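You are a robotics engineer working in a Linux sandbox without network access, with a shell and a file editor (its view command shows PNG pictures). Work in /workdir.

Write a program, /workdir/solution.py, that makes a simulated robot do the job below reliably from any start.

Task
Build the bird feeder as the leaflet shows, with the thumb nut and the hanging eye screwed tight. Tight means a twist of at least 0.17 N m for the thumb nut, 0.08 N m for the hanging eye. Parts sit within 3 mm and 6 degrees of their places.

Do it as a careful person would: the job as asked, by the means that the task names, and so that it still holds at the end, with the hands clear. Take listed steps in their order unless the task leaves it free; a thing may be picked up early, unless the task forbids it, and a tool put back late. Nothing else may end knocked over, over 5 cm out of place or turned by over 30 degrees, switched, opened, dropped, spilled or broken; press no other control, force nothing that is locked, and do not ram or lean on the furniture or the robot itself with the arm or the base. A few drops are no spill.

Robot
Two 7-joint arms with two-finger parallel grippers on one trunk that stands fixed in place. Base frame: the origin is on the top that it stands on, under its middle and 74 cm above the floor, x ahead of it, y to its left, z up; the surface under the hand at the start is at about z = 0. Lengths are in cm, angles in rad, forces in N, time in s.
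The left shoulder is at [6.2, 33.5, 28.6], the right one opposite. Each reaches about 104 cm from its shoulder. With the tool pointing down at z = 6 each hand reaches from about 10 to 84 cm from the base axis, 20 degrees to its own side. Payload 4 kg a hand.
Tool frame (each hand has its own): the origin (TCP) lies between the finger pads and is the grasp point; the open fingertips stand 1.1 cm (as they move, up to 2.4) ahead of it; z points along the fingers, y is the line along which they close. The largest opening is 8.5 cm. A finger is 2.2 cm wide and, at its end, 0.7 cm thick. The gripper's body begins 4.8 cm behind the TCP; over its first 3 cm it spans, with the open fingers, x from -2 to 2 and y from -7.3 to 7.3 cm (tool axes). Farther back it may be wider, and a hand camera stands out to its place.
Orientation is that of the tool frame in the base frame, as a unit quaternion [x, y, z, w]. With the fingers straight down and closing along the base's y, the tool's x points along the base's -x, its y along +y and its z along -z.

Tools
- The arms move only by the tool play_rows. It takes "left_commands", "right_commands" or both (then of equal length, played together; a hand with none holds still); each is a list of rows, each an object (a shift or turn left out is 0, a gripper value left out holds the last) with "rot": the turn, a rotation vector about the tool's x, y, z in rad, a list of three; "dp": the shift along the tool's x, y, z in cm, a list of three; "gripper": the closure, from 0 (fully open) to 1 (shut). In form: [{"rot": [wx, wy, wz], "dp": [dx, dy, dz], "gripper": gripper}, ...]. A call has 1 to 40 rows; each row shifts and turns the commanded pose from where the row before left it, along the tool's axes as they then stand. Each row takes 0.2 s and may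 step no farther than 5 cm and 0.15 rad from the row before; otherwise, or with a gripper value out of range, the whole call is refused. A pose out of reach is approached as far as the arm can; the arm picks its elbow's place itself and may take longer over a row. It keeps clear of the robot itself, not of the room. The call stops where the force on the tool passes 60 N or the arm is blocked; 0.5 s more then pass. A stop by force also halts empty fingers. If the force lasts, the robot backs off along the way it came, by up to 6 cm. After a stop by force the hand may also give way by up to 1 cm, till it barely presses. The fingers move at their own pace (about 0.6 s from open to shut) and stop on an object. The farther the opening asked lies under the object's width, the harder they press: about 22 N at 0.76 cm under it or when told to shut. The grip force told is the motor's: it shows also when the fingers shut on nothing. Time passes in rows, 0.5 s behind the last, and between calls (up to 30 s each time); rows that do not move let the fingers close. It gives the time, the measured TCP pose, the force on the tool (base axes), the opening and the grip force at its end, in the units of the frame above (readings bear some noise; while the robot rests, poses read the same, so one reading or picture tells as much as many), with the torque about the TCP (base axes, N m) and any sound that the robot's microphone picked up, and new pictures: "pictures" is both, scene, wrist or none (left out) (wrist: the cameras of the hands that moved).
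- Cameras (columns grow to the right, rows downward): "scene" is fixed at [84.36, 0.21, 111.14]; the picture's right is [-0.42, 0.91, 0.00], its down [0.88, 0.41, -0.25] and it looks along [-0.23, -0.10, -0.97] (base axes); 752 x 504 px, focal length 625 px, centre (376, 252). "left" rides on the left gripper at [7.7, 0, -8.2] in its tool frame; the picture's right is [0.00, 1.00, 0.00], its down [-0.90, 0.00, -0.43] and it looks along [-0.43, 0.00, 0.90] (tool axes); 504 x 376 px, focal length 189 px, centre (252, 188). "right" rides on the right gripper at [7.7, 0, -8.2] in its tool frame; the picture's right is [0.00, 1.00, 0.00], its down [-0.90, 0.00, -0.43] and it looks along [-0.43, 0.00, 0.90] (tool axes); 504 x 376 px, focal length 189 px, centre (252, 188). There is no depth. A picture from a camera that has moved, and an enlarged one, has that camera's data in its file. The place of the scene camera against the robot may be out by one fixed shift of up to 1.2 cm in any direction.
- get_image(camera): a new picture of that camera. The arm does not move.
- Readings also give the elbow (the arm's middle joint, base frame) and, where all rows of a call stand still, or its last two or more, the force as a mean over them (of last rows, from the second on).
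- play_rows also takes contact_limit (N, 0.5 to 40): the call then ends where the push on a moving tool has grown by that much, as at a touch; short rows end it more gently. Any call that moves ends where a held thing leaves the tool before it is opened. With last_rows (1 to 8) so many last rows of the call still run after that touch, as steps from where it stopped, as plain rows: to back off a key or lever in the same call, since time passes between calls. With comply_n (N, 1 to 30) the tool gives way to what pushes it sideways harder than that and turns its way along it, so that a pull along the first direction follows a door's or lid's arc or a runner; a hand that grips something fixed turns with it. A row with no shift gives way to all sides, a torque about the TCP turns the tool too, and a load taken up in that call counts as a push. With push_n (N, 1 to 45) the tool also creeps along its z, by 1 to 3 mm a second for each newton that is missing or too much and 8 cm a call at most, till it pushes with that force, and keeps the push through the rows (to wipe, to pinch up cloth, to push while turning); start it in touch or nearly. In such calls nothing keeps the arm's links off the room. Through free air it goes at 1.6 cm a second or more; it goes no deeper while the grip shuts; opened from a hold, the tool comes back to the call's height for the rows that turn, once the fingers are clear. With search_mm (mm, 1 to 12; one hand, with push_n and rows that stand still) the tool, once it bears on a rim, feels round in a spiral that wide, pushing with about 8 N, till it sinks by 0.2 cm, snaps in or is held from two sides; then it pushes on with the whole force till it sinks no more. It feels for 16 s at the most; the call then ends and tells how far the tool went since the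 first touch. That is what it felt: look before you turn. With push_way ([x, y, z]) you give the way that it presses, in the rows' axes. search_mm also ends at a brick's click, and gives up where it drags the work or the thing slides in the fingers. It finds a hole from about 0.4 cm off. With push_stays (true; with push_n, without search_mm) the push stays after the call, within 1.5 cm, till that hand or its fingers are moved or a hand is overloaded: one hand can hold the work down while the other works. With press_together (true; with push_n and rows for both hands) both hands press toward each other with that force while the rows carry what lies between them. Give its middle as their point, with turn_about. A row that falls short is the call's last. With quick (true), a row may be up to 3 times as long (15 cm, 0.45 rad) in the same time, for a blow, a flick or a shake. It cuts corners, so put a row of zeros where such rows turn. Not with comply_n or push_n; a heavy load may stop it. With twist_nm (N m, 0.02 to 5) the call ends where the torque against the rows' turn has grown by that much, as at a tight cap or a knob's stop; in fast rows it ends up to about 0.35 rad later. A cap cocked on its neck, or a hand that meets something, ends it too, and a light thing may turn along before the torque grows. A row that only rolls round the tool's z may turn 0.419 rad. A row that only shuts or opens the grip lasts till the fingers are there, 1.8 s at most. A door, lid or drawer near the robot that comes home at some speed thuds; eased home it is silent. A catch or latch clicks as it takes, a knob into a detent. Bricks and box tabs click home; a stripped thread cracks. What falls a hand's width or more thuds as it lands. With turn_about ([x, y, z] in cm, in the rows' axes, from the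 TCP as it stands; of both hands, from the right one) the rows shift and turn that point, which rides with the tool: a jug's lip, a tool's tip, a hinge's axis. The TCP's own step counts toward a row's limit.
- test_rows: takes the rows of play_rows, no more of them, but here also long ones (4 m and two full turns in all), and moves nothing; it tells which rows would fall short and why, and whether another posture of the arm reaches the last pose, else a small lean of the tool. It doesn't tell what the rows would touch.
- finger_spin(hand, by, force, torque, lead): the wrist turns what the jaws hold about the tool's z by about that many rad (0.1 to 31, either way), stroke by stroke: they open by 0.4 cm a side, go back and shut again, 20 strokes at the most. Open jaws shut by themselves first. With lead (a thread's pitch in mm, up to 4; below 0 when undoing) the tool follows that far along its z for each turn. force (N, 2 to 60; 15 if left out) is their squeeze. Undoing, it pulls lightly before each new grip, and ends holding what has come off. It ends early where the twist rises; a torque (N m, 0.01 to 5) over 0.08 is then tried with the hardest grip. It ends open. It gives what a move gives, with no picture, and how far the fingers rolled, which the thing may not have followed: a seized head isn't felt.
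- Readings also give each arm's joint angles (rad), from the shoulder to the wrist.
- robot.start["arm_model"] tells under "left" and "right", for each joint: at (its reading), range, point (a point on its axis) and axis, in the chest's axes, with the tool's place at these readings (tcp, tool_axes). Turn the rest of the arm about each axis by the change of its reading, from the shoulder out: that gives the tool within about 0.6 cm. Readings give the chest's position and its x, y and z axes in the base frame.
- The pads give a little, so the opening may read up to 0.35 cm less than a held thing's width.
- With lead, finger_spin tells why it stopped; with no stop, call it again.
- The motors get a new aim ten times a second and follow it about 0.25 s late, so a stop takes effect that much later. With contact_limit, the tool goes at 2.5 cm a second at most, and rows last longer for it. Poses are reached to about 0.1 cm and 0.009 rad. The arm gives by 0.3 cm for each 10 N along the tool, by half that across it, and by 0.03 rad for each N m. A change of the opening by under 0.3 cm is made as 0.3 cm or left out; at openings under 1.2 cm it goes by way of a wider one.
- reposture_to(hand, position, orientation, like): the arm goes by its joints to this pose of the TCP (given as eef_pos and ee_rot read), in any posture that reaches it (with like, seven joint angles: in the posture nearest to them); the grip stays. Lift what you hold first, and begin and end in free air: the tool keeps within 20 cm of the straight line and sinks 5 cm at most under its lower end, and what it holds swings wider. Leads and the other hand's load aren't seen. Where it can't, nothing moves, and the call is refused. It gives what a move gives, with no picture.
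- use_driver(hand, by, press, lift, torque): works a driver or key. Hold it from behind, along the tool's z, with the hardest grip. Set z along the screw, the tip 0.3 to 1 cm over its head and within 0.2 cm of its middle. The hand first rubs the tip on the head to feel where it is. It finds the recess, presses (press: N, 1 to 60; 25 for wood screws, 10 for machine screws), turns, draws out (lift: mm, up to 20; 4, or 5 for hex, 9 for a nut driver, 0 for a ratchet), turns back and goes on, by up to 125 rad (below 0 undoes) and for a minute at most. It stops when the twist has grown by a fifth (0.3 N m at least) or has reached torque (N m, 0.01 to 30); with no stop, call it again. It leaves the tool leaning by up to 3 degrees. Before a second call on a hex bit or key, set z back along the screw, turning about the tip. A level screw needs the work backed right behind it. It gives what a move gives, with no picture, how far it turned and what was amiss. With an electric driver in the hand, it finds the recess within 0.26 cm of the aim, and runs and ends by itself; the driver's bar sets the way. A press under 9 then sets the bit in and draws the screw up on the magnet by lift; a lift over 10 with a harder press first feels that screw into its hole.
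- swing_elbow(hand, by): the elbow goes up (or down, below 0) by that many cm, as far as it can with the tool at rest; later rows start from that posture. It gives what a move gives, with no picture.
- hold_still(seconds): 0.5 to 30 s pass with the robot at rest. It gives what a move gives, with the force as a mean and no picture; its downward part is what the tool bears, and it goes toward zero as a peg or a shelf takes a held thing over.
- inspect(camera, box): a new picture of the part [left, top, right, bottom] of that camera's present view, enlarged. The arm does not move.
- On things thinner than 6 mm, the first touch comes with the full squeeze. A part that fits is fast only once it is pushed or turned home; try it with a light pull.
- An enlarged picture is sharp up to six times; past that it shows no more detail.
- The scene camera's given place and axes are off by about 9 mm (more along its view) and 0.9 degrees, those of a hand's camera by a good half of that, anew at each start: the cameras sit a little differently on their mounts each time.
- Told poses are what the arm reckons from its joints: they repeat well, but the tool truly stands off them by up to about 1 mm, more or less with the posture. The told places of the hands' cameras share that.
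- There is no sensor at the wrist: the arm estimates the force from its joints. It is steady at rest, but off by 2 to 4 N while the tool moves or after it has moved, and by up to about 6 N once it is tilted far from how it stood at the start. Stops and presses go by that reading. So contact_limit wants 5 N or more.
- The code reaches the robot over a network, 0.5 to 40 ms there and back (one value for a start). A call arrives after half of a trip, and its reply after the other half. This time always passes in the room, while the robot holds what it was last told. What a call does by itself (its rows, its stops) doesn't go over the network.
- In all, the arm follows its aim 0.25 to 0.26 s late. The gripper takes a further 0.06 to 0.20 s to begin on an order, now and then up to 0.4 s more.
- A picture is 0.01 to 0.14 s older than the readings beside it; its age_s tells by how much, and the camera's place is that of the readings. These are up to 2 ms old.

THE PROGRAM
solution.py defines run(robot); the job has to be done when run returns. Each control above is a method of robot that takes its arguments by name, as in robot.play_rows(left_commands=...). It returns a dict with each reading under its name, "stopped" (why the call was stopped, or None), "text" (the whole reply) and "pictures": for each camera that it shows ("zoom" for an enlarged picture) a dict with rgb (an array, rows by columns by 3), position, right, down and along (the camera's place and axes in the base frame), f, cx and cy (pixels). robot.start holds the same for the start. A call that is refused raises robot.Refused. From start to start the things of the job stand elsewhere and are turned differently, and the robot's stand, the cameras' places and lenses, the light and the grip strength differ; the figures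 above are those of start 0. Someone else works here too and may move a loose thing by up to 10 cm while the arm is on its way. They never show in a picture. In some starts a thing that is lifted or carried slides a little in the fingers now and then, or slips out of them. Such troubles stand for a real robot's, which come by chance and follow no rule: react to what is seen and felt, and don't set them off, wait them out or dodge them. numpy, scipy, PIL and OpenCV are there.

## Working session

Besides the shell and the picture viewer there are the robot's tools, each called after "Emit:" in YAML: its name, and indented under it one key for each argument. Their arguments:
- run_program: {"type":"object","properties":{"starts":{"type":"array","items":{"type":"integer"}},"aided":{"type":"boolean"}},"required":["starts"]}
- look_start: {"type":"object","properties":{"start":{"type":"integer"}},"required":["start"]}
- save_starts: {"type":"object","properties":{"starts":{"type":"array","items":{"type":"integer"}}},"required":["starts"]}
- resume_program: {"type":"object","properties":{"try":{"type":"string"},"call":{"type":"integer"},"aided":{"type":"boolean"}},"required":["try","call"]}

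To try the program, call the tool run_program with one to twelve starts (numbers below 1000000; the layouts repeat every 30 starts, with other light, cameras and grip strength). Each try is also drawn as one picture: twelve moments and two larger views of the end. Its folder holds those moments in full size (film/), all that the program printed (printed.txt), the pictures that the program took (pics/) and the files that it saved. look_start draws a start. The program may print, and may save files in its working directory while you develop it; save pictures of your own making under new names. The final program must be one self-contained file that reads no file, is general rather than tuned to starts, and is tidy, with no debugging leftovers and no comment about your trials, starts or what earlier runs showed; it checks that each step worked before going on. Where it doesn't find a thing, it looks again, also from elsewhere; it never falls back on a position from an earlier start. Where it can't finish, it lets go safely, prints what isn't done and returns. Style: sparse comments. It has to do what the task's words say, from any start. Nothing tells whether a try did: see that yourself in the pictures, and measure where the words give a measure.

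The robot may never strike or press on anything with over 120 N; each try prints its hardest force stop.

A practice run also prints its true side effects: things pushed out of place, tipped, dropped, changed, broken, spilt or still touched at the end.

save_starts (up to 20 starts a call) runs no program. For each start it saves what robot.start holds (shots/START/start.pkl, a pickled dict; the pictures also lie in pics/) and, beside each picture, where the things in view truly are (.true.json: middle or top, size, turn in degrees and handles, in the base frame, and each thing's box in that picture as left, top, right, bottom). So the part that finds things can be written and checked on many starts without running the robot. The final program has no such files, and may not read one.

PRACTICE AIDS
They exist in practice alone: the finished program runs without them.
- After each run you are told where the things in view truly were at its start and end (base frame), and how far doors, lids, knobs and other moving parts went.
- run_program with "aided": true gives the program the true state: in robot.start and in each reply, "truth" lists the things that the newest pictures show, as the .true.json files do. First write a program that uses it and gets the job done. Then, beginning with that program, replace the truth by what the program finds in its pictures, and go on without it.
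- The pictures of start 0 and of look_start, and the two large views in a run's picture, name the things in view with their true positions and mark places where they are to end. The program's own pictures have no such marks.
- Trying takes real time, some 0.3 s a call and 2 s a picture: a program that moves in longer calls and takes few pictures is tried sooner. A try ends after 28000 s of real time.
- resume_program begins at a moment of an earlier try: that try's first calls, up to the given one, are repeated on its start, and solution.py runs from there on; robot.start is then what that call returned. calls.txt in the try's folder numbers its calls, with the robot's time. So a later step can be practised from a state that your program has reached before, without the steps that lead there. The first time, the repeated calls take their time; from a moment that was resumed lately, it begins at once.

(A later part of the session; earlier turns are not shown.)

```bash
cd /workdir && ls && ls dev tmp | head -100 && cat dev/final.sh dev/mk.sh && wc -l dev/*.py
```

```text
dev
dev_ctx3
dev_ctx4
dev_ctx5
dev_ctx6
dev_ctx7
dev_ctx8
lib.py
pics
runs
shots
solution.py
start0
tmp
dev:
a_base.py
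b_kin.py
c_solid.py
d_parts.py
dims.py
e_move.py
ed.py
ext.py
f_see.py
f_spot.py
fake.py
final.sh
g_look.py
gv.py
h_plan.py
k_work.py
m_main.py
mk.sh
sheet.py
t1.py
t2.py
t3.py
t4.py
t_all.py
t_drop.py
t_res.py
t_survey.py
t_x.py
x0.py
x1.py
x2.py
x3.py

tmp:
a.jpg
all.sh
b.jpg
by.py
c.jpg
ch.py
col.pkl
col.py
col2.py
d1.py
d29.py
dbg.py
det.py
det_0.jpg
det_1.jpg
det_10.jpg
det_11.jpg
det_12.jpg
det_13.jpg
det_14.jpg
det_15.jpg
det_16.jpg
det_17.jpg
det_18.jpg
det_19.jpg
det_2.jpg
det_20.jpg
det_21.jpg
det_22.jpg
det_23.jpg
det_24.jpg
det_25.jpg
det_26.jpg
det_27.jpg
det_28.jpg
det_29.jpg
det_3.jpg
det_4.jpg
det_5.jpg
det_6.jpg
det_7.jpg
det_8.jpg
det_9.jpg
e1.py
e2.py
e3.py
e4.py
e5.py
e6.py
e7.py
e8.py
err1.pkl
err1r.pkl
ev.py
f1.py
f2.py
final.py
g.py
gc.py
h0.pkl
h1.pkl
hold.py
hold2.py
hu.py
leaf.py
#!/bin/bash
cd /workdir; cat dev/[a-r]_*.py | grep -v "^ *LOG(" | sed -e :a -e '/^\n*$/{$d;N;ba' -e '}' > ${1:-solution.py}
#!/bin/bash
cd /workdir; cat dev/[a-r]_*.py > lib.py; cat lib.py "$@" > solution.py; cat dev/x1.py dev/x2.py >> lib.py; python3 -c "import solution"
   125 dev/a_base.py
    85 dev/b_kin.py
   182 dev/c_solid.py
    90 dev/d_parts.py
    25 dev/dims.py
   459 dev/e_move.py
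     4 dev/ed.py
    17 dev/ext.py
   265 dev/f_see.py
   193 dev/f_spot.py
    41 dev/fake.py
   307 dev/g_look.py
    18 dev/gv.py
   345 dev/h_plan.py
   428 dev/k_work.py
   137 dev/m_main.py
     9 dev/sheet.py
    48 dev/t1.py
     7 dev/t2.py
    18 dev/t3.py
     9 dev/t4.py
     1 dev/t_all.py
     3 dev/t_drop.py
     6 dev/t_res.py
     6 dev/t_survey.py
    14 dev/t_x.py
    49 dev/x0.py
    25 dev/x1.py
    73 dev/x2.py
    29 dev/x3.py
  3018 total
```

```bash
cd /workdir && cp -r dev dev_ctx9 && cat dev/a_base.py dev/d_parts.py dev/k_work.py
```

```text
"""Builds the bird feeder of the leaflet. Lengths are in cm, angles in rad unless named otherwise."""
import contextlib
import functools
import itertools
import math
from dataclasses import dataclass, field, replace

import cv2
import numpy as np
from scipy.optimize import least_squares
from scipy.spatial.transform import Rotation

PI = math.pi
DEG = PI / 180
UP = np.array([0.0, 0.0, 1.0])
HANDS = ("left", "right")


class Failed(Exception):
    """A step did not work out."""


class Stuck(Failed):
    """Trying the same again is unlikely to help."""


def vec(*values):
    return np.array(values, float)


def norm(v):
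    return float(np.linalg.norm(v))


def unit(v):
    v = np.asarray(v, float)
    return v / np.maximum(np.linalg.norm(v, axis=-1, keepdims=True), 1e-12)


def wrap(angle, period=2 * PI):
    return (angle + period / 2) % period - period / 2


def turn(rotvec):
    return Rotation.from_rotvec(rotvec).as_matrix()


def rotvec_of(matrix):
    return Rotation.from_matrix(matrix).as_rotvec()


def about(axis, angles):
    """Rotation matrices about one unit axis."""
    x, y, z = axis
    k = np.array([[0, -z, y], [z, 0, -x], [-y, x, 0]], float)
    angles = np.asarray(angles, float)[..., None, None]
    return np.eye(3) + np.sin(angles) * k + (1 - np.cos(angles)) * (k @ k)


def rot_x(angle):
    return about((1, 0, 0), angle)


def rot_y(angle):
    return about((0, 1, 0), angle)


def rot_z(angle):
    return about((0, 0, 1), angle)


def heading(angle):
    return vec(math.cos(angle), math.sin(angle), 0)


def bearing(v):
    return math.atan2(v[1], v[0])


def tool_axes(yaw, lean=0.0):
    """Fingers down, the camera on the side of yaw; a lean above 0 lays the hand over towards its camera."""
    return rot_z(yaw) @ rot_y(lean) @ np.diag([1.0, -1.0, -1.0])


class Pose:
    def __init__(self, p=(0, 0, 0), R=None):
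        self.p = np.array(p, float)
        self.R = np.eye(3) if R is None else np.array(R, float)

    def __matmul__(self, other):
        if isinstance(other, Pose):
            return Pose(self.p + self.R @ other.p, self.R @ other.R)
        return np.asarray(other, float) @ self.R.T + self.p

    def inverse(self):
        return Pose(-self.R.T @ self.p, self.R.T)

    def local(self, points):
        return (np.asarray(points, float) - self.p) @ self.R

    def shifted(self, by):
        return Pose(self.p + by, self.R)

    def turned(self, rotvec, centre):
        R = turn(rotvec)
        return Pose(centre + R @ (self.p - centre), R @ self.R)

    def apart(self, other, lever=15):
        """The distance to another pose, with a turn counted at a lever's end."""
        return math.hypot(norm(other.p - self.p), lever * np.linalg.norm(other.R - self.R) / math.sqrt(2))

    def steps_to(self, goal, step, swing):
        w = rotvec_of(self.R.T @ goal.R)
        n = max(1, math.ceil(max(norm(goal.p - self.p) / step, norm(w) / swing)))
        return [Pose(self.p + (goal.p - self.p) * k / n, self.R @ turn(w * k / n)) for k in range(1, n + 1)]

    @property
    def yaw(self):
        return bearing(self.R[:, 0])

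    @property
    def tilt(self):
        return math.acos(np.clip(self.R[2, 2], -1, 1))


# ---------------------------------------------------------------- the things

FLOOR, BOSS_TOP, ROD_TOP, SOCKET_RADIUS, SOCKET_TOP = 0.8, 1.43, 22.5, 6.2, 2.1
SOCKETS = [Pose(SOCKET_RADIUS * heading(a) + FLOOR * UP, rot_z(a + PI / 2)) for a in PI / 4 + np.arange(4) * PI / 2]


def socket_walls(frame, height):
    walls = []
    for side in (frame, frame @ Pose(R=rot_z(PI))):
        walls += [box(0.75, 1.04, -0.64, 0.64, 0, height, side), box(-0.75, 0.75, 0.35, 0.64, 0, height, side)]
    return walls


SOLIDS = {
    "base": [Lathe([(0, 0), (7.99, 0), (7.99, 1.65), (7.55, 1.65), (7.55, FLOOR), (2.5, FLOOR), (2.39, BOSS_TOP), (0, BOSS_TOP)]),
             Lathe([(0, BOSS_TOP), (0.3, BOSS_TOP), (0.3, ROD_TOP - 0.15), (0.2, ROD_TOP), (0, ROD_TOP)], painted=False)]
    + [wall for socket in SOCKETS for wall in socket_walls(socket, SOCKET_TOP - FLOOR)],
    "perch": [Lathe([(0, -2.5), (0.5, -2.5), (0.6, -2.4), (0.6, 2.4), (0.5, 2.5), (0, 2.5)], Pose((0, 0, 4.0)) @ ALONG_X),
              box(-0.69, 0.69, -0.29, 0.29, 0, 3.5)],
    "cone": [Lathe([(0.37, 0), (2.05, 0), (2.05, 0.3), (0.9, 1.5), (0.9, 2.78), (0.37, 2.78)])],
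    "ring": [Lathe([(2.55, 0), (2.95, 0), (2.95, 3.18), (2.55, 3.18), (2.55, 2.5), (2.19, 2.5), (2.19, 0.7), (2.55, 0.7)])],
    "tube": [cylinder(2.5, 0, 5.47, bore=2.18)],
    "roof": [Lathe([(0.37, 0.72), (5.5, 0.72), (5.5, 0.92), (1.18, 2.65), (1.18, 4.58), (0.37, 4.58)])],
    "nut": [Lathe([(0.33, 0), (0.8, 0), (0.8, 0.5), (1.26, 0.5), (1.26, 1.5), (0.33, 1.5)])],
    "eye": [Lathe([(0.415, 0), (0.95, 0), (1, 0.05), (1, 1.39), (0.9, 1.5), (0, 1.5), (0, 0.7), (0.33, 0.7), (0.33, 0.085)]),
            torus(1.07, 0.28, Pose((0, 0, 2.57), rot_x(PI / 2)))],
    "holder": [box(-3, 3, -9.5, 9.5, 0, 1.2)]
    + [wall for y in (-7.5, -2.5, 2.5, 7.5) for wall in socket_walls(Pose((0, y, 1.2)), 1.0)],
    "leaflet": [Prism([(-9.7, 0), (9.7, 0), (9.7, 26.5), (3.5, 26.5)], -21, 21, ALONG_X)],
    "trunk": [cylinder(5.5, 0, 11), cylinder(4.5, 0, 150, Pose((-7.5, 0, 0))), box(-70, -7.5, -1, 1, 0, 150)],
}
SKINS = {kind: np.vstack([s.skin(0.8) for s in solids]) for kind, solids in SOLIDS.items() if kind not in ("leaflet", "trunk")}
FACETS = {kind: np.vstack([s.facets() for s in solids]) for kind, solids in SOLIDS.items()}
PAINTED = {kind: np.vstack([s.facets() for s in solids if s.painted]) for kind, solids in SOLIDS.items()}
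COUNTS = {"base": 1, "leaflet": 1, "holder": 1, "roof": 1, "ring": 2, "perch": 4, "cone": 1, "nut": 1, "tube": 2, "eye": 1}
FIXTURES = ("base", "leaflet", "holder")
# The holder's sockets, and the heights at which a part may stand on it.
HOLDER_SOCKETS, LEDGES = (-7.5, -2.5, 2.5, 7.5), (1.2, 2.2)
# The tilts about its x, in degrees, at which a thing can rest.
RESTS = {"base": (0,), "holder": (0,), "perch": (0, 86), "cone": (0, 115, 180), "ring": (0, 90), "tube": (0, 90),
         "roof": (0, 140, 180), "nut": (0, 90, 180), "eye": (0, 108)}
# Colours against the table's: hue and its reach in degrees, and the least depth of colour.
TINTS = {"green": (205, 32, 0.08), "yellow": (-77, 12, 0.25), "wood": (-54, 11, 0.08), "orange": (-32, 14, 0.2),
         "blue": (139, 20, 0.035), "steel": (115, 30, 0.03)}
TINT_OF = {"base": "green", "ring": "green", "cone": "yellow", "nut": "yellow", "perch": "wood", "holder": "wood",
           "roof": "orange", "tube": "blue", "eye": "steel"}
ROUND = ("cone", "ring", "tube", "roof", "nut")
SCREWED = ("nut", "eye")
DISH = SOLIDS["base"][0].skin(2.0)
BOUNDS = {kind: (solids[0].centre, max(norm(s.centre - solids[0].centre) + s.radius for s in solids))
          for kind, solids in SOLIDS.items()}


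@dataclass(eq=False)
class Thing:
    kind: str
    pose: Pose
    doubt: float = 0.0
    fitted: bool = False

    @property
    def centre(self):
        return self.pose @ BOUNDS[self.kind][0]

    @property
    def level(self):
        return abs(self.pose.R[2, 2]) > 0.995

    def distance(self, points, within):
        distance = np.full(len(points), float(within))
        near = np.flatnonzero(((points - self.centre) ** 2).sum(1) < (BOUNDS[self.kind][1] + max(within, 0)) ** 2)
        if len(near):
            distance[near] = distance_to(SOLIDS[self.kind], self.pose.local(points[near]), within)
        return distance


@dataclass(eq=False)
class Seat:
    """Where a part belongs, in the base's frame, and how deep it goes in there."""
    kind: str
    pose: Pose
    depth: float


STEPS = [[Seat("perch", socket, SOCKET_TOP - FLOOR) for socket in SOCKETS]] + [
    [Seat(kind, Pose(z * UP), depth)] for kind, z, depth in (
        ("cone", 1.5, 0.0), ("ring", FLOOR, 0.5), ("tube", 3.3, 0.7), ("ring", 8.1, 0.7), ("tube", 10.6, 0.7),
        ("roof", 15.32, 0.7), ("nut", 19.92, 2.58), ("eye", 21.82, 0.68))]


# ---------------------------------------------------------------- keeping track

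class Moved(Failed):
    """A thing is not where the plan had it."""


def use(arm):
    """Gives one arm the table to itself."""
    arm.other.park()
    arm.rig.active = arm


def hover(rig, point, turned, facing=None):
    """Brings a hand's camera high over a point, or as near as an arm gets; tells whether that worked."""
    def remoteness(arm):
        return abs(norm((point - arm.chain.shoulder)[:2]) - 38) + 12 * (arm is not rig.active)

    for arm in sorted(rig.workers() or rig.arms.values(), key=remoteness):
        use(arm)
        out = (point - arm.chain.shoulder) * vec(1, 1, 0)
        for (most, height), more in itertools.product(((70, HIGH - 8), (55, HIGH)), (0, 0.8, -0.8, 1.6, -1.6, PI)):
            yaw = bearing(out if facing is None else point - facing) + turned + more
            place = vec(*arm.chain.shoulder[:2], height) + np.clip(norm(out), 28, most) * unit(out) - 5 * heading(yaw)
            with contextlib.suppress(Blocked):
                arm.travel([arm.leg(Pose(place, tool_axes(yaw)), 2.5)])
                return True
    return False


def examine(rig, kind, point, reach, hunches=()):
    """Looks from several sides for a part that may lie any way at all round a point."""
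    around, views = point + (reach + BOUNDS[kind][1]) * np.vstack([np.eye(3), -np.eye(3)]), []
    for angle in bearing(point) + np.array([0, 4, 8, 2, 6, 10, 1, 5, 9, 3, 7, 11]) * PI / 6:
        eye = vec(*point[:2], HIGH) + 0.4 * (HIGH - point[2]) * heading(angle)
        sight = np.linspace(point, eye, 60)[8:]
        if len(views) < 3 and all(norm(eye - view.frame.p) > 0.35 * (HIGH - point[2]) for view in views):
            if all(thing.distance(sight, 1).min() > 0 for thing in rig.things) and hover(rig, eye, 0, point):
                views += [view for view in [rig.active.camera.view(around, 0)] if view.shows(point, 20)]
    fit = locate(views, kind, point, reach, rig.things, hunches)
    if fit.support > 0.55:
        thing = Thing(kind, levelled(kind, fit.pose), 0.15)
        thing.fitted = kind in SCREWED and thing.pose.tilt < 0.3 and norm((thing.pose.p - rig.base.pose.p)[:2]) < 0.5
        rig.things.append(thing)


def survey(rig, needed, kinds=tuple(COUNTS)):
    """Finds what is missing: by the scene camera, then with the arms out of its way, then with the hands.
    What stays hidden is left till it is needed."""
    views, examined = [], []

    def lacking():
        return [kind for kind in needed if not any(kind in SCREWED or not thing.fitted for thing in rig.of_kind(kind))]

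    def wanted():
        return [kind for kind in rig.missing() if kind in lacking() or (kind in kinds and kind not in rig.hidden)]

    def strays():
        return [kind for kind in wanted() if kind in [*rig.lost, *lacking()] and kind not in FIXTURES and rig.of_kind("base")]

    def complete(camera):
        views.append(camera.view())
        camera.review(views[-1], rig.loose())
        camera.search(views[-1], kinds)
        for kind in strays() if camera is not rig.scene else ():
            spots = [(point, reach) for point, reach in blobs(views[-1], kind, alike(rig.things, kind))
                     if norm(point - views[-1].frame.p) < 60 and on_table(views[-1], Thing(kind, Pose(point - UP)), rig.things)]
            for point, reach in sorted(spots, key=lambda spot: norm(spot[0] - rig.lost.get(kind, rig.base.pose).p))[:2]:
                if kind in wanted() and len(examined) < 5 and all(norm(point - old) > 3 for old in examined):
                    examined.append(point)
                    examine(rig, kind, point + UP, reach + 1)
        return not wanted()

    def lookouts():
        """Where things were last, then round the feeder, then what no picture has shown, then all over the table."""
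        for kind in wanted():
            places = [rig.lost[kind]] if kind in rig.lost else [holder.pose for holder in rig.of_kind("holder") if kind == "perch"]
            yield from ((place.p, turned) for place in places for turned in (0, 2.2) if kind in wanted())
        yield from ((rig.base.pose.p + 16 * heading(k * PI / 2), 0, rig.base.pose.p) for k in range(4) if strays())
        for turned in (0, PI):
            points = table_points(rig, 12 if len(rig.ground) > 5 else 40, 4.0)
            points = points[np.min([thing.distance(points, 2) for thing in rig.things], 0) > 1]
            for _ in range(6):
                for view in views:
                    sharp = view.f > 3 * view.frame.local(points)[:, 2]
                    points = points[~(sharp & view.shows(points, 12) & view.unhidden(points, rig.things))]
                if len(points):
                    near = np.linalg.norm(points[:, None] - points, axis=2) < 14
                    pull = near.sum(1) / (10 + np.min([np.linalg.norm(points - thing.centre, axis=1) for thing in rig.things], 0))
                    yield points[pull.argmax()], turned
                    points = points[~near[pull.argmax()]]
            views.clear()

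    if complete(rig.scene) or (any([arm.park() for arm in rig.arms.values()]) and complete(rig.scene)):
        return
    if any(hover(rig, *lookout) and complete(rig.active.camera) for lookout in lookouts()):
        return
    rig.hidden |= set(wanted())
    if lacking():
        raise Stuck("not found: " + ", ".join(lacking()))


def search_seats(rig, seats):
    """A part that was lost over its place may have dropped in there; if it sits right, it is left there."""
    kind = seats[0].kind
    for seat in list(seats):
        place = rig.base.pose @ seat.pose
        if kind in rig.missing() and kind in rig.lost and norm((rig.lost[kind].p - place.p)[:2]) < 4:
            turns = [Pose(0.4 * UP * (kind in SCREWED), rot_z(k * PI / 6)) for k in range(6 if kind == "eye" else 1)]
            examine(rig, kind, place @ BOUNDS[kind][0], 4.0, [place @ turned for turned in turns])
        for thing in rig.loose() if kind not in SCREWED + ("ring",) else ():
            if thing.kind == kind and seat in seats and norm(thing.pose.p - place.p) < 0.3 and thing.pose.tilt < 4 * DEG:
                thing.pose, thing.doubt, thing.fitted = place, 0.0, True
                seats.remove(seat)


def check_surroundings(visit):
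    """Looks whether anything has been moved while the arm was on its way."""
    arm, rig = visit.arm, visit.arm.rig
    near = [thing for thing in rig.loose() if thing.distance(visit.tool.p[None], 30)[0] < 25 and thing is not visit.thing]
    for camera in (arm.camera, rig.scene) if near else ():
        camera.review(camera.view(), near)
        if any(thing not in rig.things for thing in near):
            raise Moved("something has been moved")


# ---------------------------------------------------------------- handling

@contextlib.contextmanager
def visiting(visit):
    """Goes to the top of a visit; after trouble below, comes straight back up."""
    arm = visit.arm
    use(arm)
    try:
        arm.travel(visit.legs)
    except Blocked:
        arm.rig.barred.append((arm, visit.tool))
        raise
    try:
        yield arm
    except Failed:
        rise = visit.legs[0].pose.p[2] - arm.pose.p[2]
        if rise > 0.5:
            with contextlib.suppress(Failed):
                arm.go([arm.pose.shifted(rise * UP)], step=1.0)
        raise


def measure_hold(arm):
    """Looks how the thing sits in the fingers."""
    fit = arm.camera.fit_held()
    hold = arm.pose.inverse() @ fit.pose
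    LOG('hold', round(fit.support, 2), np.round(hold.p - arm.hold.p, 2), np.round(rotvec_of(hold.R @ arm.hold.R.T) / DEG, 1), arm.gap)
    if fit.support < 0.4 or abs(arm.gap - arm.grip.width) > 0.45:
        arm.setbacks += 2
        raise Failed(f"the {arm.held.kind} does not sit right in the fingers")
    arm.hold, arm.held.pose = hold, fit.pose


def sight_loose(arm, thing, doubt):
    """Looks at a thing that is about to be taken and puts its pose right."""
    view = arm.camera.close_up(thing.kind, thing.pose, 0.4 + 2 * doubt)
    fit = arm.camera.fit_standing(thing, doubt, [view], lean=0.1 * (rest_of(thing) == len(RESTS[thing.kind])))
    LOG('loose', thing.kind, round(fit.support, 2), fit.count, np.round(fit.pose.p - thing.pose.p, 2))
    if fit.count < 50:
        return
    if fit.support < 0.42:
        arm.rig.refute(thing)
        raise Moved(f"the {thing.kind} is not where it was")
    pose = standing(thing, fit.pose)
    if thing.kind == "ring" and thing.level:
        pose = pose @ port_turn(view, Thing("ring", fit.pose))
    thing.pose, thing.doubt = pose, 0.0


def grasp(visit):
    """Goes down and shuts the fingers on the thing, unless a closer look calls for another plan."""
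    arm, thing, tool = visit.arm, visit.thing, visit.place.inverse() @ visit.tool
    arm.set_gap(visit.legs[0].gap)
    check_surroundings(visit)
    sight_loose(arm, thing, 0.25 + thing.doubt)
    down = replace(visit.legs[1], pose=thing.pose @ tool, room=0.6 * visit.legs[1].room, table=0.03)
    above = down.pose.shifted(visit.legs[0].pose.p - visit.tool.p)
    if thing.pose.apart(visit.place, 6) > 1.5 or not arm.way_clear(above, [down]):
        return False
    arm.go([above, down.pose.shifted(UP * 5)])
    arm.go([down.pose], contact_limit=10)
    sight_loose(arm, thing, 0.12)
    if down.pose.apart(thing.pose @ tool, 3) > 0.5:
        raise Moved(f"the {thing.kind} has shifted")
    arm.set_gap(0)
    if abs(arm.gap - visit.grip.width) > 0.45:
        LOG('gap', arm.gap)
        arm.set_gap(down.gap)
        arm.rig.refute(thing)
        raise Failed(f"the fingers did not shut on the {thing.kind} as planned")
    hold = arm.pose.inverse() @ thing.pose
    arm.held, arm.grip, arm.setbacks = thing, visit.grip, 0
    arm.hold = hold.shifted(vec(0, tool.inverse().p[1] - hold.p[1], 0))
    fit = arm.camera.fit_standing(thing, 0.1)
    if fit.support > 0.5:
        arm.hold = arm.pose.inverse() @ fit.pose
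    LOG('closed', arm.gap, round(fit.support, 2), np.round(arm.hold.p - hold.p, 2))
    return True


def take(visit):
    with visiting(visit) as arm:
        if grasp(visit):
            arm.go([arm.aim.shifted(visit.legs[0].pose.p - visit.tool.p)], step=1.5)
            measure_hold(arm)


def let_go(arm, gap):
    arm.held.pose = arm.pose @ arm.hold
    arm.held = None
    arm.set_gap(arm.gap + 0.3)
    arm.set_gap(gap)


def lay(visit):
    """Sets the held thing down on the table; feels its way from higher up if it is unsure of the hold."""
    thing, sure = visit.thing, False
    with visiting(visit) as arm:
        check_surroundings(visit)
        with contextlib.suppress(Failed):
            measure_hold(arm)
            sure = True
        tool = visit.place @ arm.hold.inverse()
        arm.go([tool.shifted((0.8 if sure else 4) * UP)], step=2)
        arm.go([tool.shifted(-0.05 * UP)], step=0.2, strict=False, contact_limit=7)
        let_go(arm, visit.legs[1].gap)
        thing.pose = settled(thing.kind, visit.place)
        thing.doubt = 0.2 if thing.pose is visit.place else 0.5
        arm.go([tool.shifted(RISE * UP)], step=1.5)
        if sure and layings(thing.kind, arm.grip)[0] < len(RESTS[thing.kind]):
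            arm.camera.review(arm.camera.view(), [thing])
        else:
            arm.rig.forget(thing)


def lower(arm, place, step=0.2, limit=7):
    """Lowers the held thing towards a place till it bears; tells how much of the way is left."""
    arm.go([place.shifted(-0.15 * UP) @ arm.hold.inverse()], step=step, strict=False, contact_limit=limit)
    LOG('lower', np.round((arm.pose @ arm.hold).p - place.p, 2), np.round(arm.reading('force'), 1))
    return (arm.pose @ arm.hold).p[2] - place.p[2]


def enter(arm, place, height):
    """Sinks the held thing to a height over a place; where it bears on the rim, tries again a little to either side.
    Gives the place as it was found."""
    across = unit(arm.pose.R[:, 0] * vec(1, 1, 0))
    for k, side in [(0, 0), (1, 0), (-1, 0), (2, 0), (-2, 0), (0, 1), (0, -1), (3, 0), (-3, 0)]:
        aim = place.shifted(0.1 * (k * across + side * np.cross(UP, across)) + height * UP)
        if k or side:
            if not arm.tool_clear([aim @ arm.hold.inverse()], Leg(None, arm.gap, 0.15)):
                break
            arm.go([arm.aim.shifted(0.4 * UP)])
            arm.go_exactly(aim.shifted((left + 0.3) * UP) @ arm.hold.inverse())
        lower(arm, aim)
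        measure_hold(arm)
        left = (arm.pose @ arm.hold).p[2] - aim.p[2]
        if left < 0.25:
            return aim.shifted(-height * UP)
    raise Failed(f"the {arm.held.kind} does not go in")


def sight_base(arm, views, mouth):
    """The base's pose as this arm sees it, truest at the mouth. Once the roof is on, that shows where the rod is."""
    rig, base = arm.rig, arm.rig.base
    roof = next((thing for thing in rig.of_kind("roof") if thing.fitted), None)

    def fit_base(views, pose, doubt):
        spread = doubt * vec(1, 1, 0.4, 0.01, 0.01, 0.22)
        return fit_shape(views, "base", pose, spread, others=arm.camera.beside(base), centre=pose @ mouth)

    fit = arm.camera.fit_standing(roof, 0.4, views) if roof else fit_base(views, base.pose, 0.2)
    LOG('base', round(fit.support, 2), np.round(fit.pose.p - roof.pose.p if roof else fit.pose @ mouth - base.pose @ mouth, 3))
    if fit.support < 0.4:
        rig.forget(base)
        raise Moved("the base is not where it was")
    pose = fit.pose
    if roof:
        pose = base.pose.shifted(fit.pose.p - roof.pose.p)
        rig.move(base, standing(base, pose))
        rod = fit_base(views[-1:], pose, 0.06)
        LOG('rod', round(rod.support, 2), np.round(rod.pose @ mouth - pose @ mouth, 3))
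        pose = rod.pose if rod.support > 0.7 else pose
    seen = Pose(pose @ mouth - rot_z(pose.yaw) @ mouth, rot_z(pose.yaw))
    rig.move(base, standing(base, seen))
    return seen


def line_up(visit):
    """Brings the held thing just over its socket or the rod's tip; gives its place as this arm sees it."""
    arm, base, seat = visit.arm, visit.arm.rig.base, visit.seat
    mouth = seat.pose.p + seat.depth * UP if seat.kind == "perch" else ROD_TOP * UP
    relative = base.pose.inverse() @ visit.place
    around = mouth + np.array([[1, 1, 0.5], [-1, -1, -1.5], [1, -1, 0], [-1, 1, 0]])

    def over(height):
        return (seen @ relative).shifted((mouth[2] - relative.p[2] + height) * UP) @ arm.hold.inverse()

    if seat.kind == "roof":
        arm.go([arm.aim @ Pose((-8, 0, 0))], rest=2)
    views = [arm.camera.view(base.pose @ DISH), arm.camera.view(base.pose @ around)]
    seen = sight_base(arm, views, mouth)
    if seat.kind == "roof":
        arm.go([over(RISE)])
    arm.go([over(2.5)], rest=2)
    measure_hold(arm)
    if seat.kind != "roof":
        seen = sight_base(arm, views + [arm.camera.view(base.pose @ around)], mouth)
    arm.go_exactly(over(0.4))
    return seen @ relative


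def run_down(arm, strokes, depth):
    """Screws the held thing down by half turns; tells whether it came to a firm stop."""
    top, width = arm.aim, arm.gap
    centre = top @ (arm.hold.p * vec(1, 0, 1))
    square = Pose(centre, rot_z(top.yaw)) @ arm.grip.tool

    def at(stroke, angle):
        return (square if stroke else top).turned(-angle * UP, centre).shifted(-min(0.05 * stroke, depth) * UP)

    for stroke in range(strokes):
        if stroke:
            arm.set_gap(3.6)
            if stroke == 1:
                arm.go([at(stroke, PI)])
            arm.go([at(stroke, PI / 2), at(stroke, 0)], swing=0.4)
            arm.go_exactly(at(stroke, 0))
            arm.set_gap(0)
        angle = 0.0
        while angle < PI - 0.05:
            ahead = [at(stroke, a) for a in (PI / 2, PI) if a > angle + 0.05]
            free = arm.go(ahead, swing=0.12, strict=False, twist_nm=0.3)
            angle = PI if free else max(angle + 0.02, wrap(top.yaw - arm.pose.yaw - PI / 2) + PI / 2)
            LOG('stroke', stroke, free, round(angle, 2), np.round(arm.pose.p - top.p, 2), arm.gap, forces(arm))
            if not free and arm.held.kind == "nut":
                return True
            for _ in range(0 if free else 6):
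                prised = arm.gap > width + 0.025
                angle += 0.03 if prised else 0.06
                arm.go([at(stroke, angle)], rest=2, strict=False)
                LOG('on', arm.gap, forces(arm))
                if prised and arm.gap > width + 0.025:
                    return True
            if arm.gap > width + 0.025 and arm.held.kind == "eye":
                return True
    return False


def spin_tight(arm):
    """Tightens the nut till the twist has risen twice in a row; tells whether it did."""
    firm = 0
    for _ in range(6):
        reply = arm.rig.call("finger_spin", hand=arm.name, by=12.6, lead=1.0, torque=0.3)
        LOG('spin', ' | '.join(line for line in reply['text'].splitlines() if not line.startswith(('left', 'right', 'chest'))))
        firm = firm + 1 if any(word in (reply["stopped"] or "") for word in ("torque asked", "too hard")) else 0
        if firm == 2:
            return True
    return False


def screw(arm, seat):
    """Screws the nut or the eye tight; the flat eye prises the fingers apart when it is."""
    thing, base = arm.held, arm.rig.base
    thing.fitted, base.doubt = True, 0.4
    try:
        tight = run_down(arm, 12 if thing.kind == "nut" else 16, max(0.0, (arm.aim @ arm.hold).p[2] - seat.pose.p[2]))
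    finally:
        if arm.held:
            let_go(arm, 3.6)
    if thing.kind == "nut":
        tight = spin_tight(arm)
    arm.set_gap(4.0)
    arm.go([arm.pose @ Pose((0, 0, -6))], step=2)
    place = sight_base(arm, [arm.camera.close_up("nut", thing.pose, 3.0)], ROD_TOP * UP) @ seat.pose
    thing.pose = Pose(place.p, rot_z(thing.pose.yaw))
    fit = arm.camera.fit_standing(thing, 0.08, sink=0.3)
    LOG('after', round(fit.support, 2), np.round(fit.pose.p - place.p, 2), round(fit.pose.tilt / DEG, 1), 't', arm.rig.state['time'])
    if fit.support > 0.55 and fit.pose.p[2] > place.p[2] + 0.3:
        thing.pose, tight = fit.pose, False
    if not tight:
        raise Failed(f"the {thing.kind} does not come tight")


def screw_on(visit, seat):
    """Takes up the screwing of a part that is on the rod already; tells whether it is tight now."""
    with visiting(visit) as arm:
        if not grasp(visit):
            return False
        screw(arm, seat)
        return True


def seat_part(visit):
    thing, seat = visit.thing, visit.seat
    with visiting(visit) as arm:
        arm.setbacks += 1
        place = line_up(visit)
        if seat.kind in ("cone", "roof") + SCREWED:
            place = enter(arm, place, ROD_TOP - (0.37 if seat.kind == "eye" else 1.5) - seat.pose.p[2])
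        if seat.kind in SCREWED:
            left = lower(arm, place) if seat.kind == "nut" else (arm.pose @ arm.hold).p[2] - place.p[2]
            arm.go([place.shifted((left - 0.05) * UP) @ arm.hold.inverse()], strict=False)
            return screw(arm, seat)
        if seat.kind != "perch" and lower(arm, place.shifted((seat.depth + 0.8) * UP), 0.5, 10) > 0.3:
            raise Failed(f"the {thing.kind} catches on the way down")
        for last in (False, False, True):
            if seat.kind in ("ring", "tube"):
                arm.go_exactly(place.shifted((seat.depth + 0.5) * UP) @ arm.hold.inverse())
            enter(arm, place, 0.0)
            if last or seat.kind != "ring" or abs(wrap(thing.pose.yaw - place.yaw)) < 2.5 * DEG:
                break
            arm.go([arm.aim.shifted((seat.depth + 0.5) * UP)], step=0.3)
        let_go(arm, visit.legs[1].gap)
        arm.go([arm.pose @ Pose((0, 0, -6))], step=2)
        thing.pose = place
        fit = arm.camera.fit_standing(thing, 0.15, sink=0.3, lean=0.03)
        LOG('after', round(fit.support, 2), np.round(fit.pose.p - place.p, 2), round(fit.pose.tilt / DEG, 1), 't', arm.rig.state['time'])
        if fit.support < 0.3 or norm(fit.pose.p - place.p) > 0.35 or fit.pose.tilt > 5 * DEG:
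            arm.rig.forget(thing)
            raise Failed(f"the {thing.kind} does not sit in its place")
        thing.pose, thing.fitted = Pose(arm.rig.base.pose @ seat.pose.p, place.R), True
```

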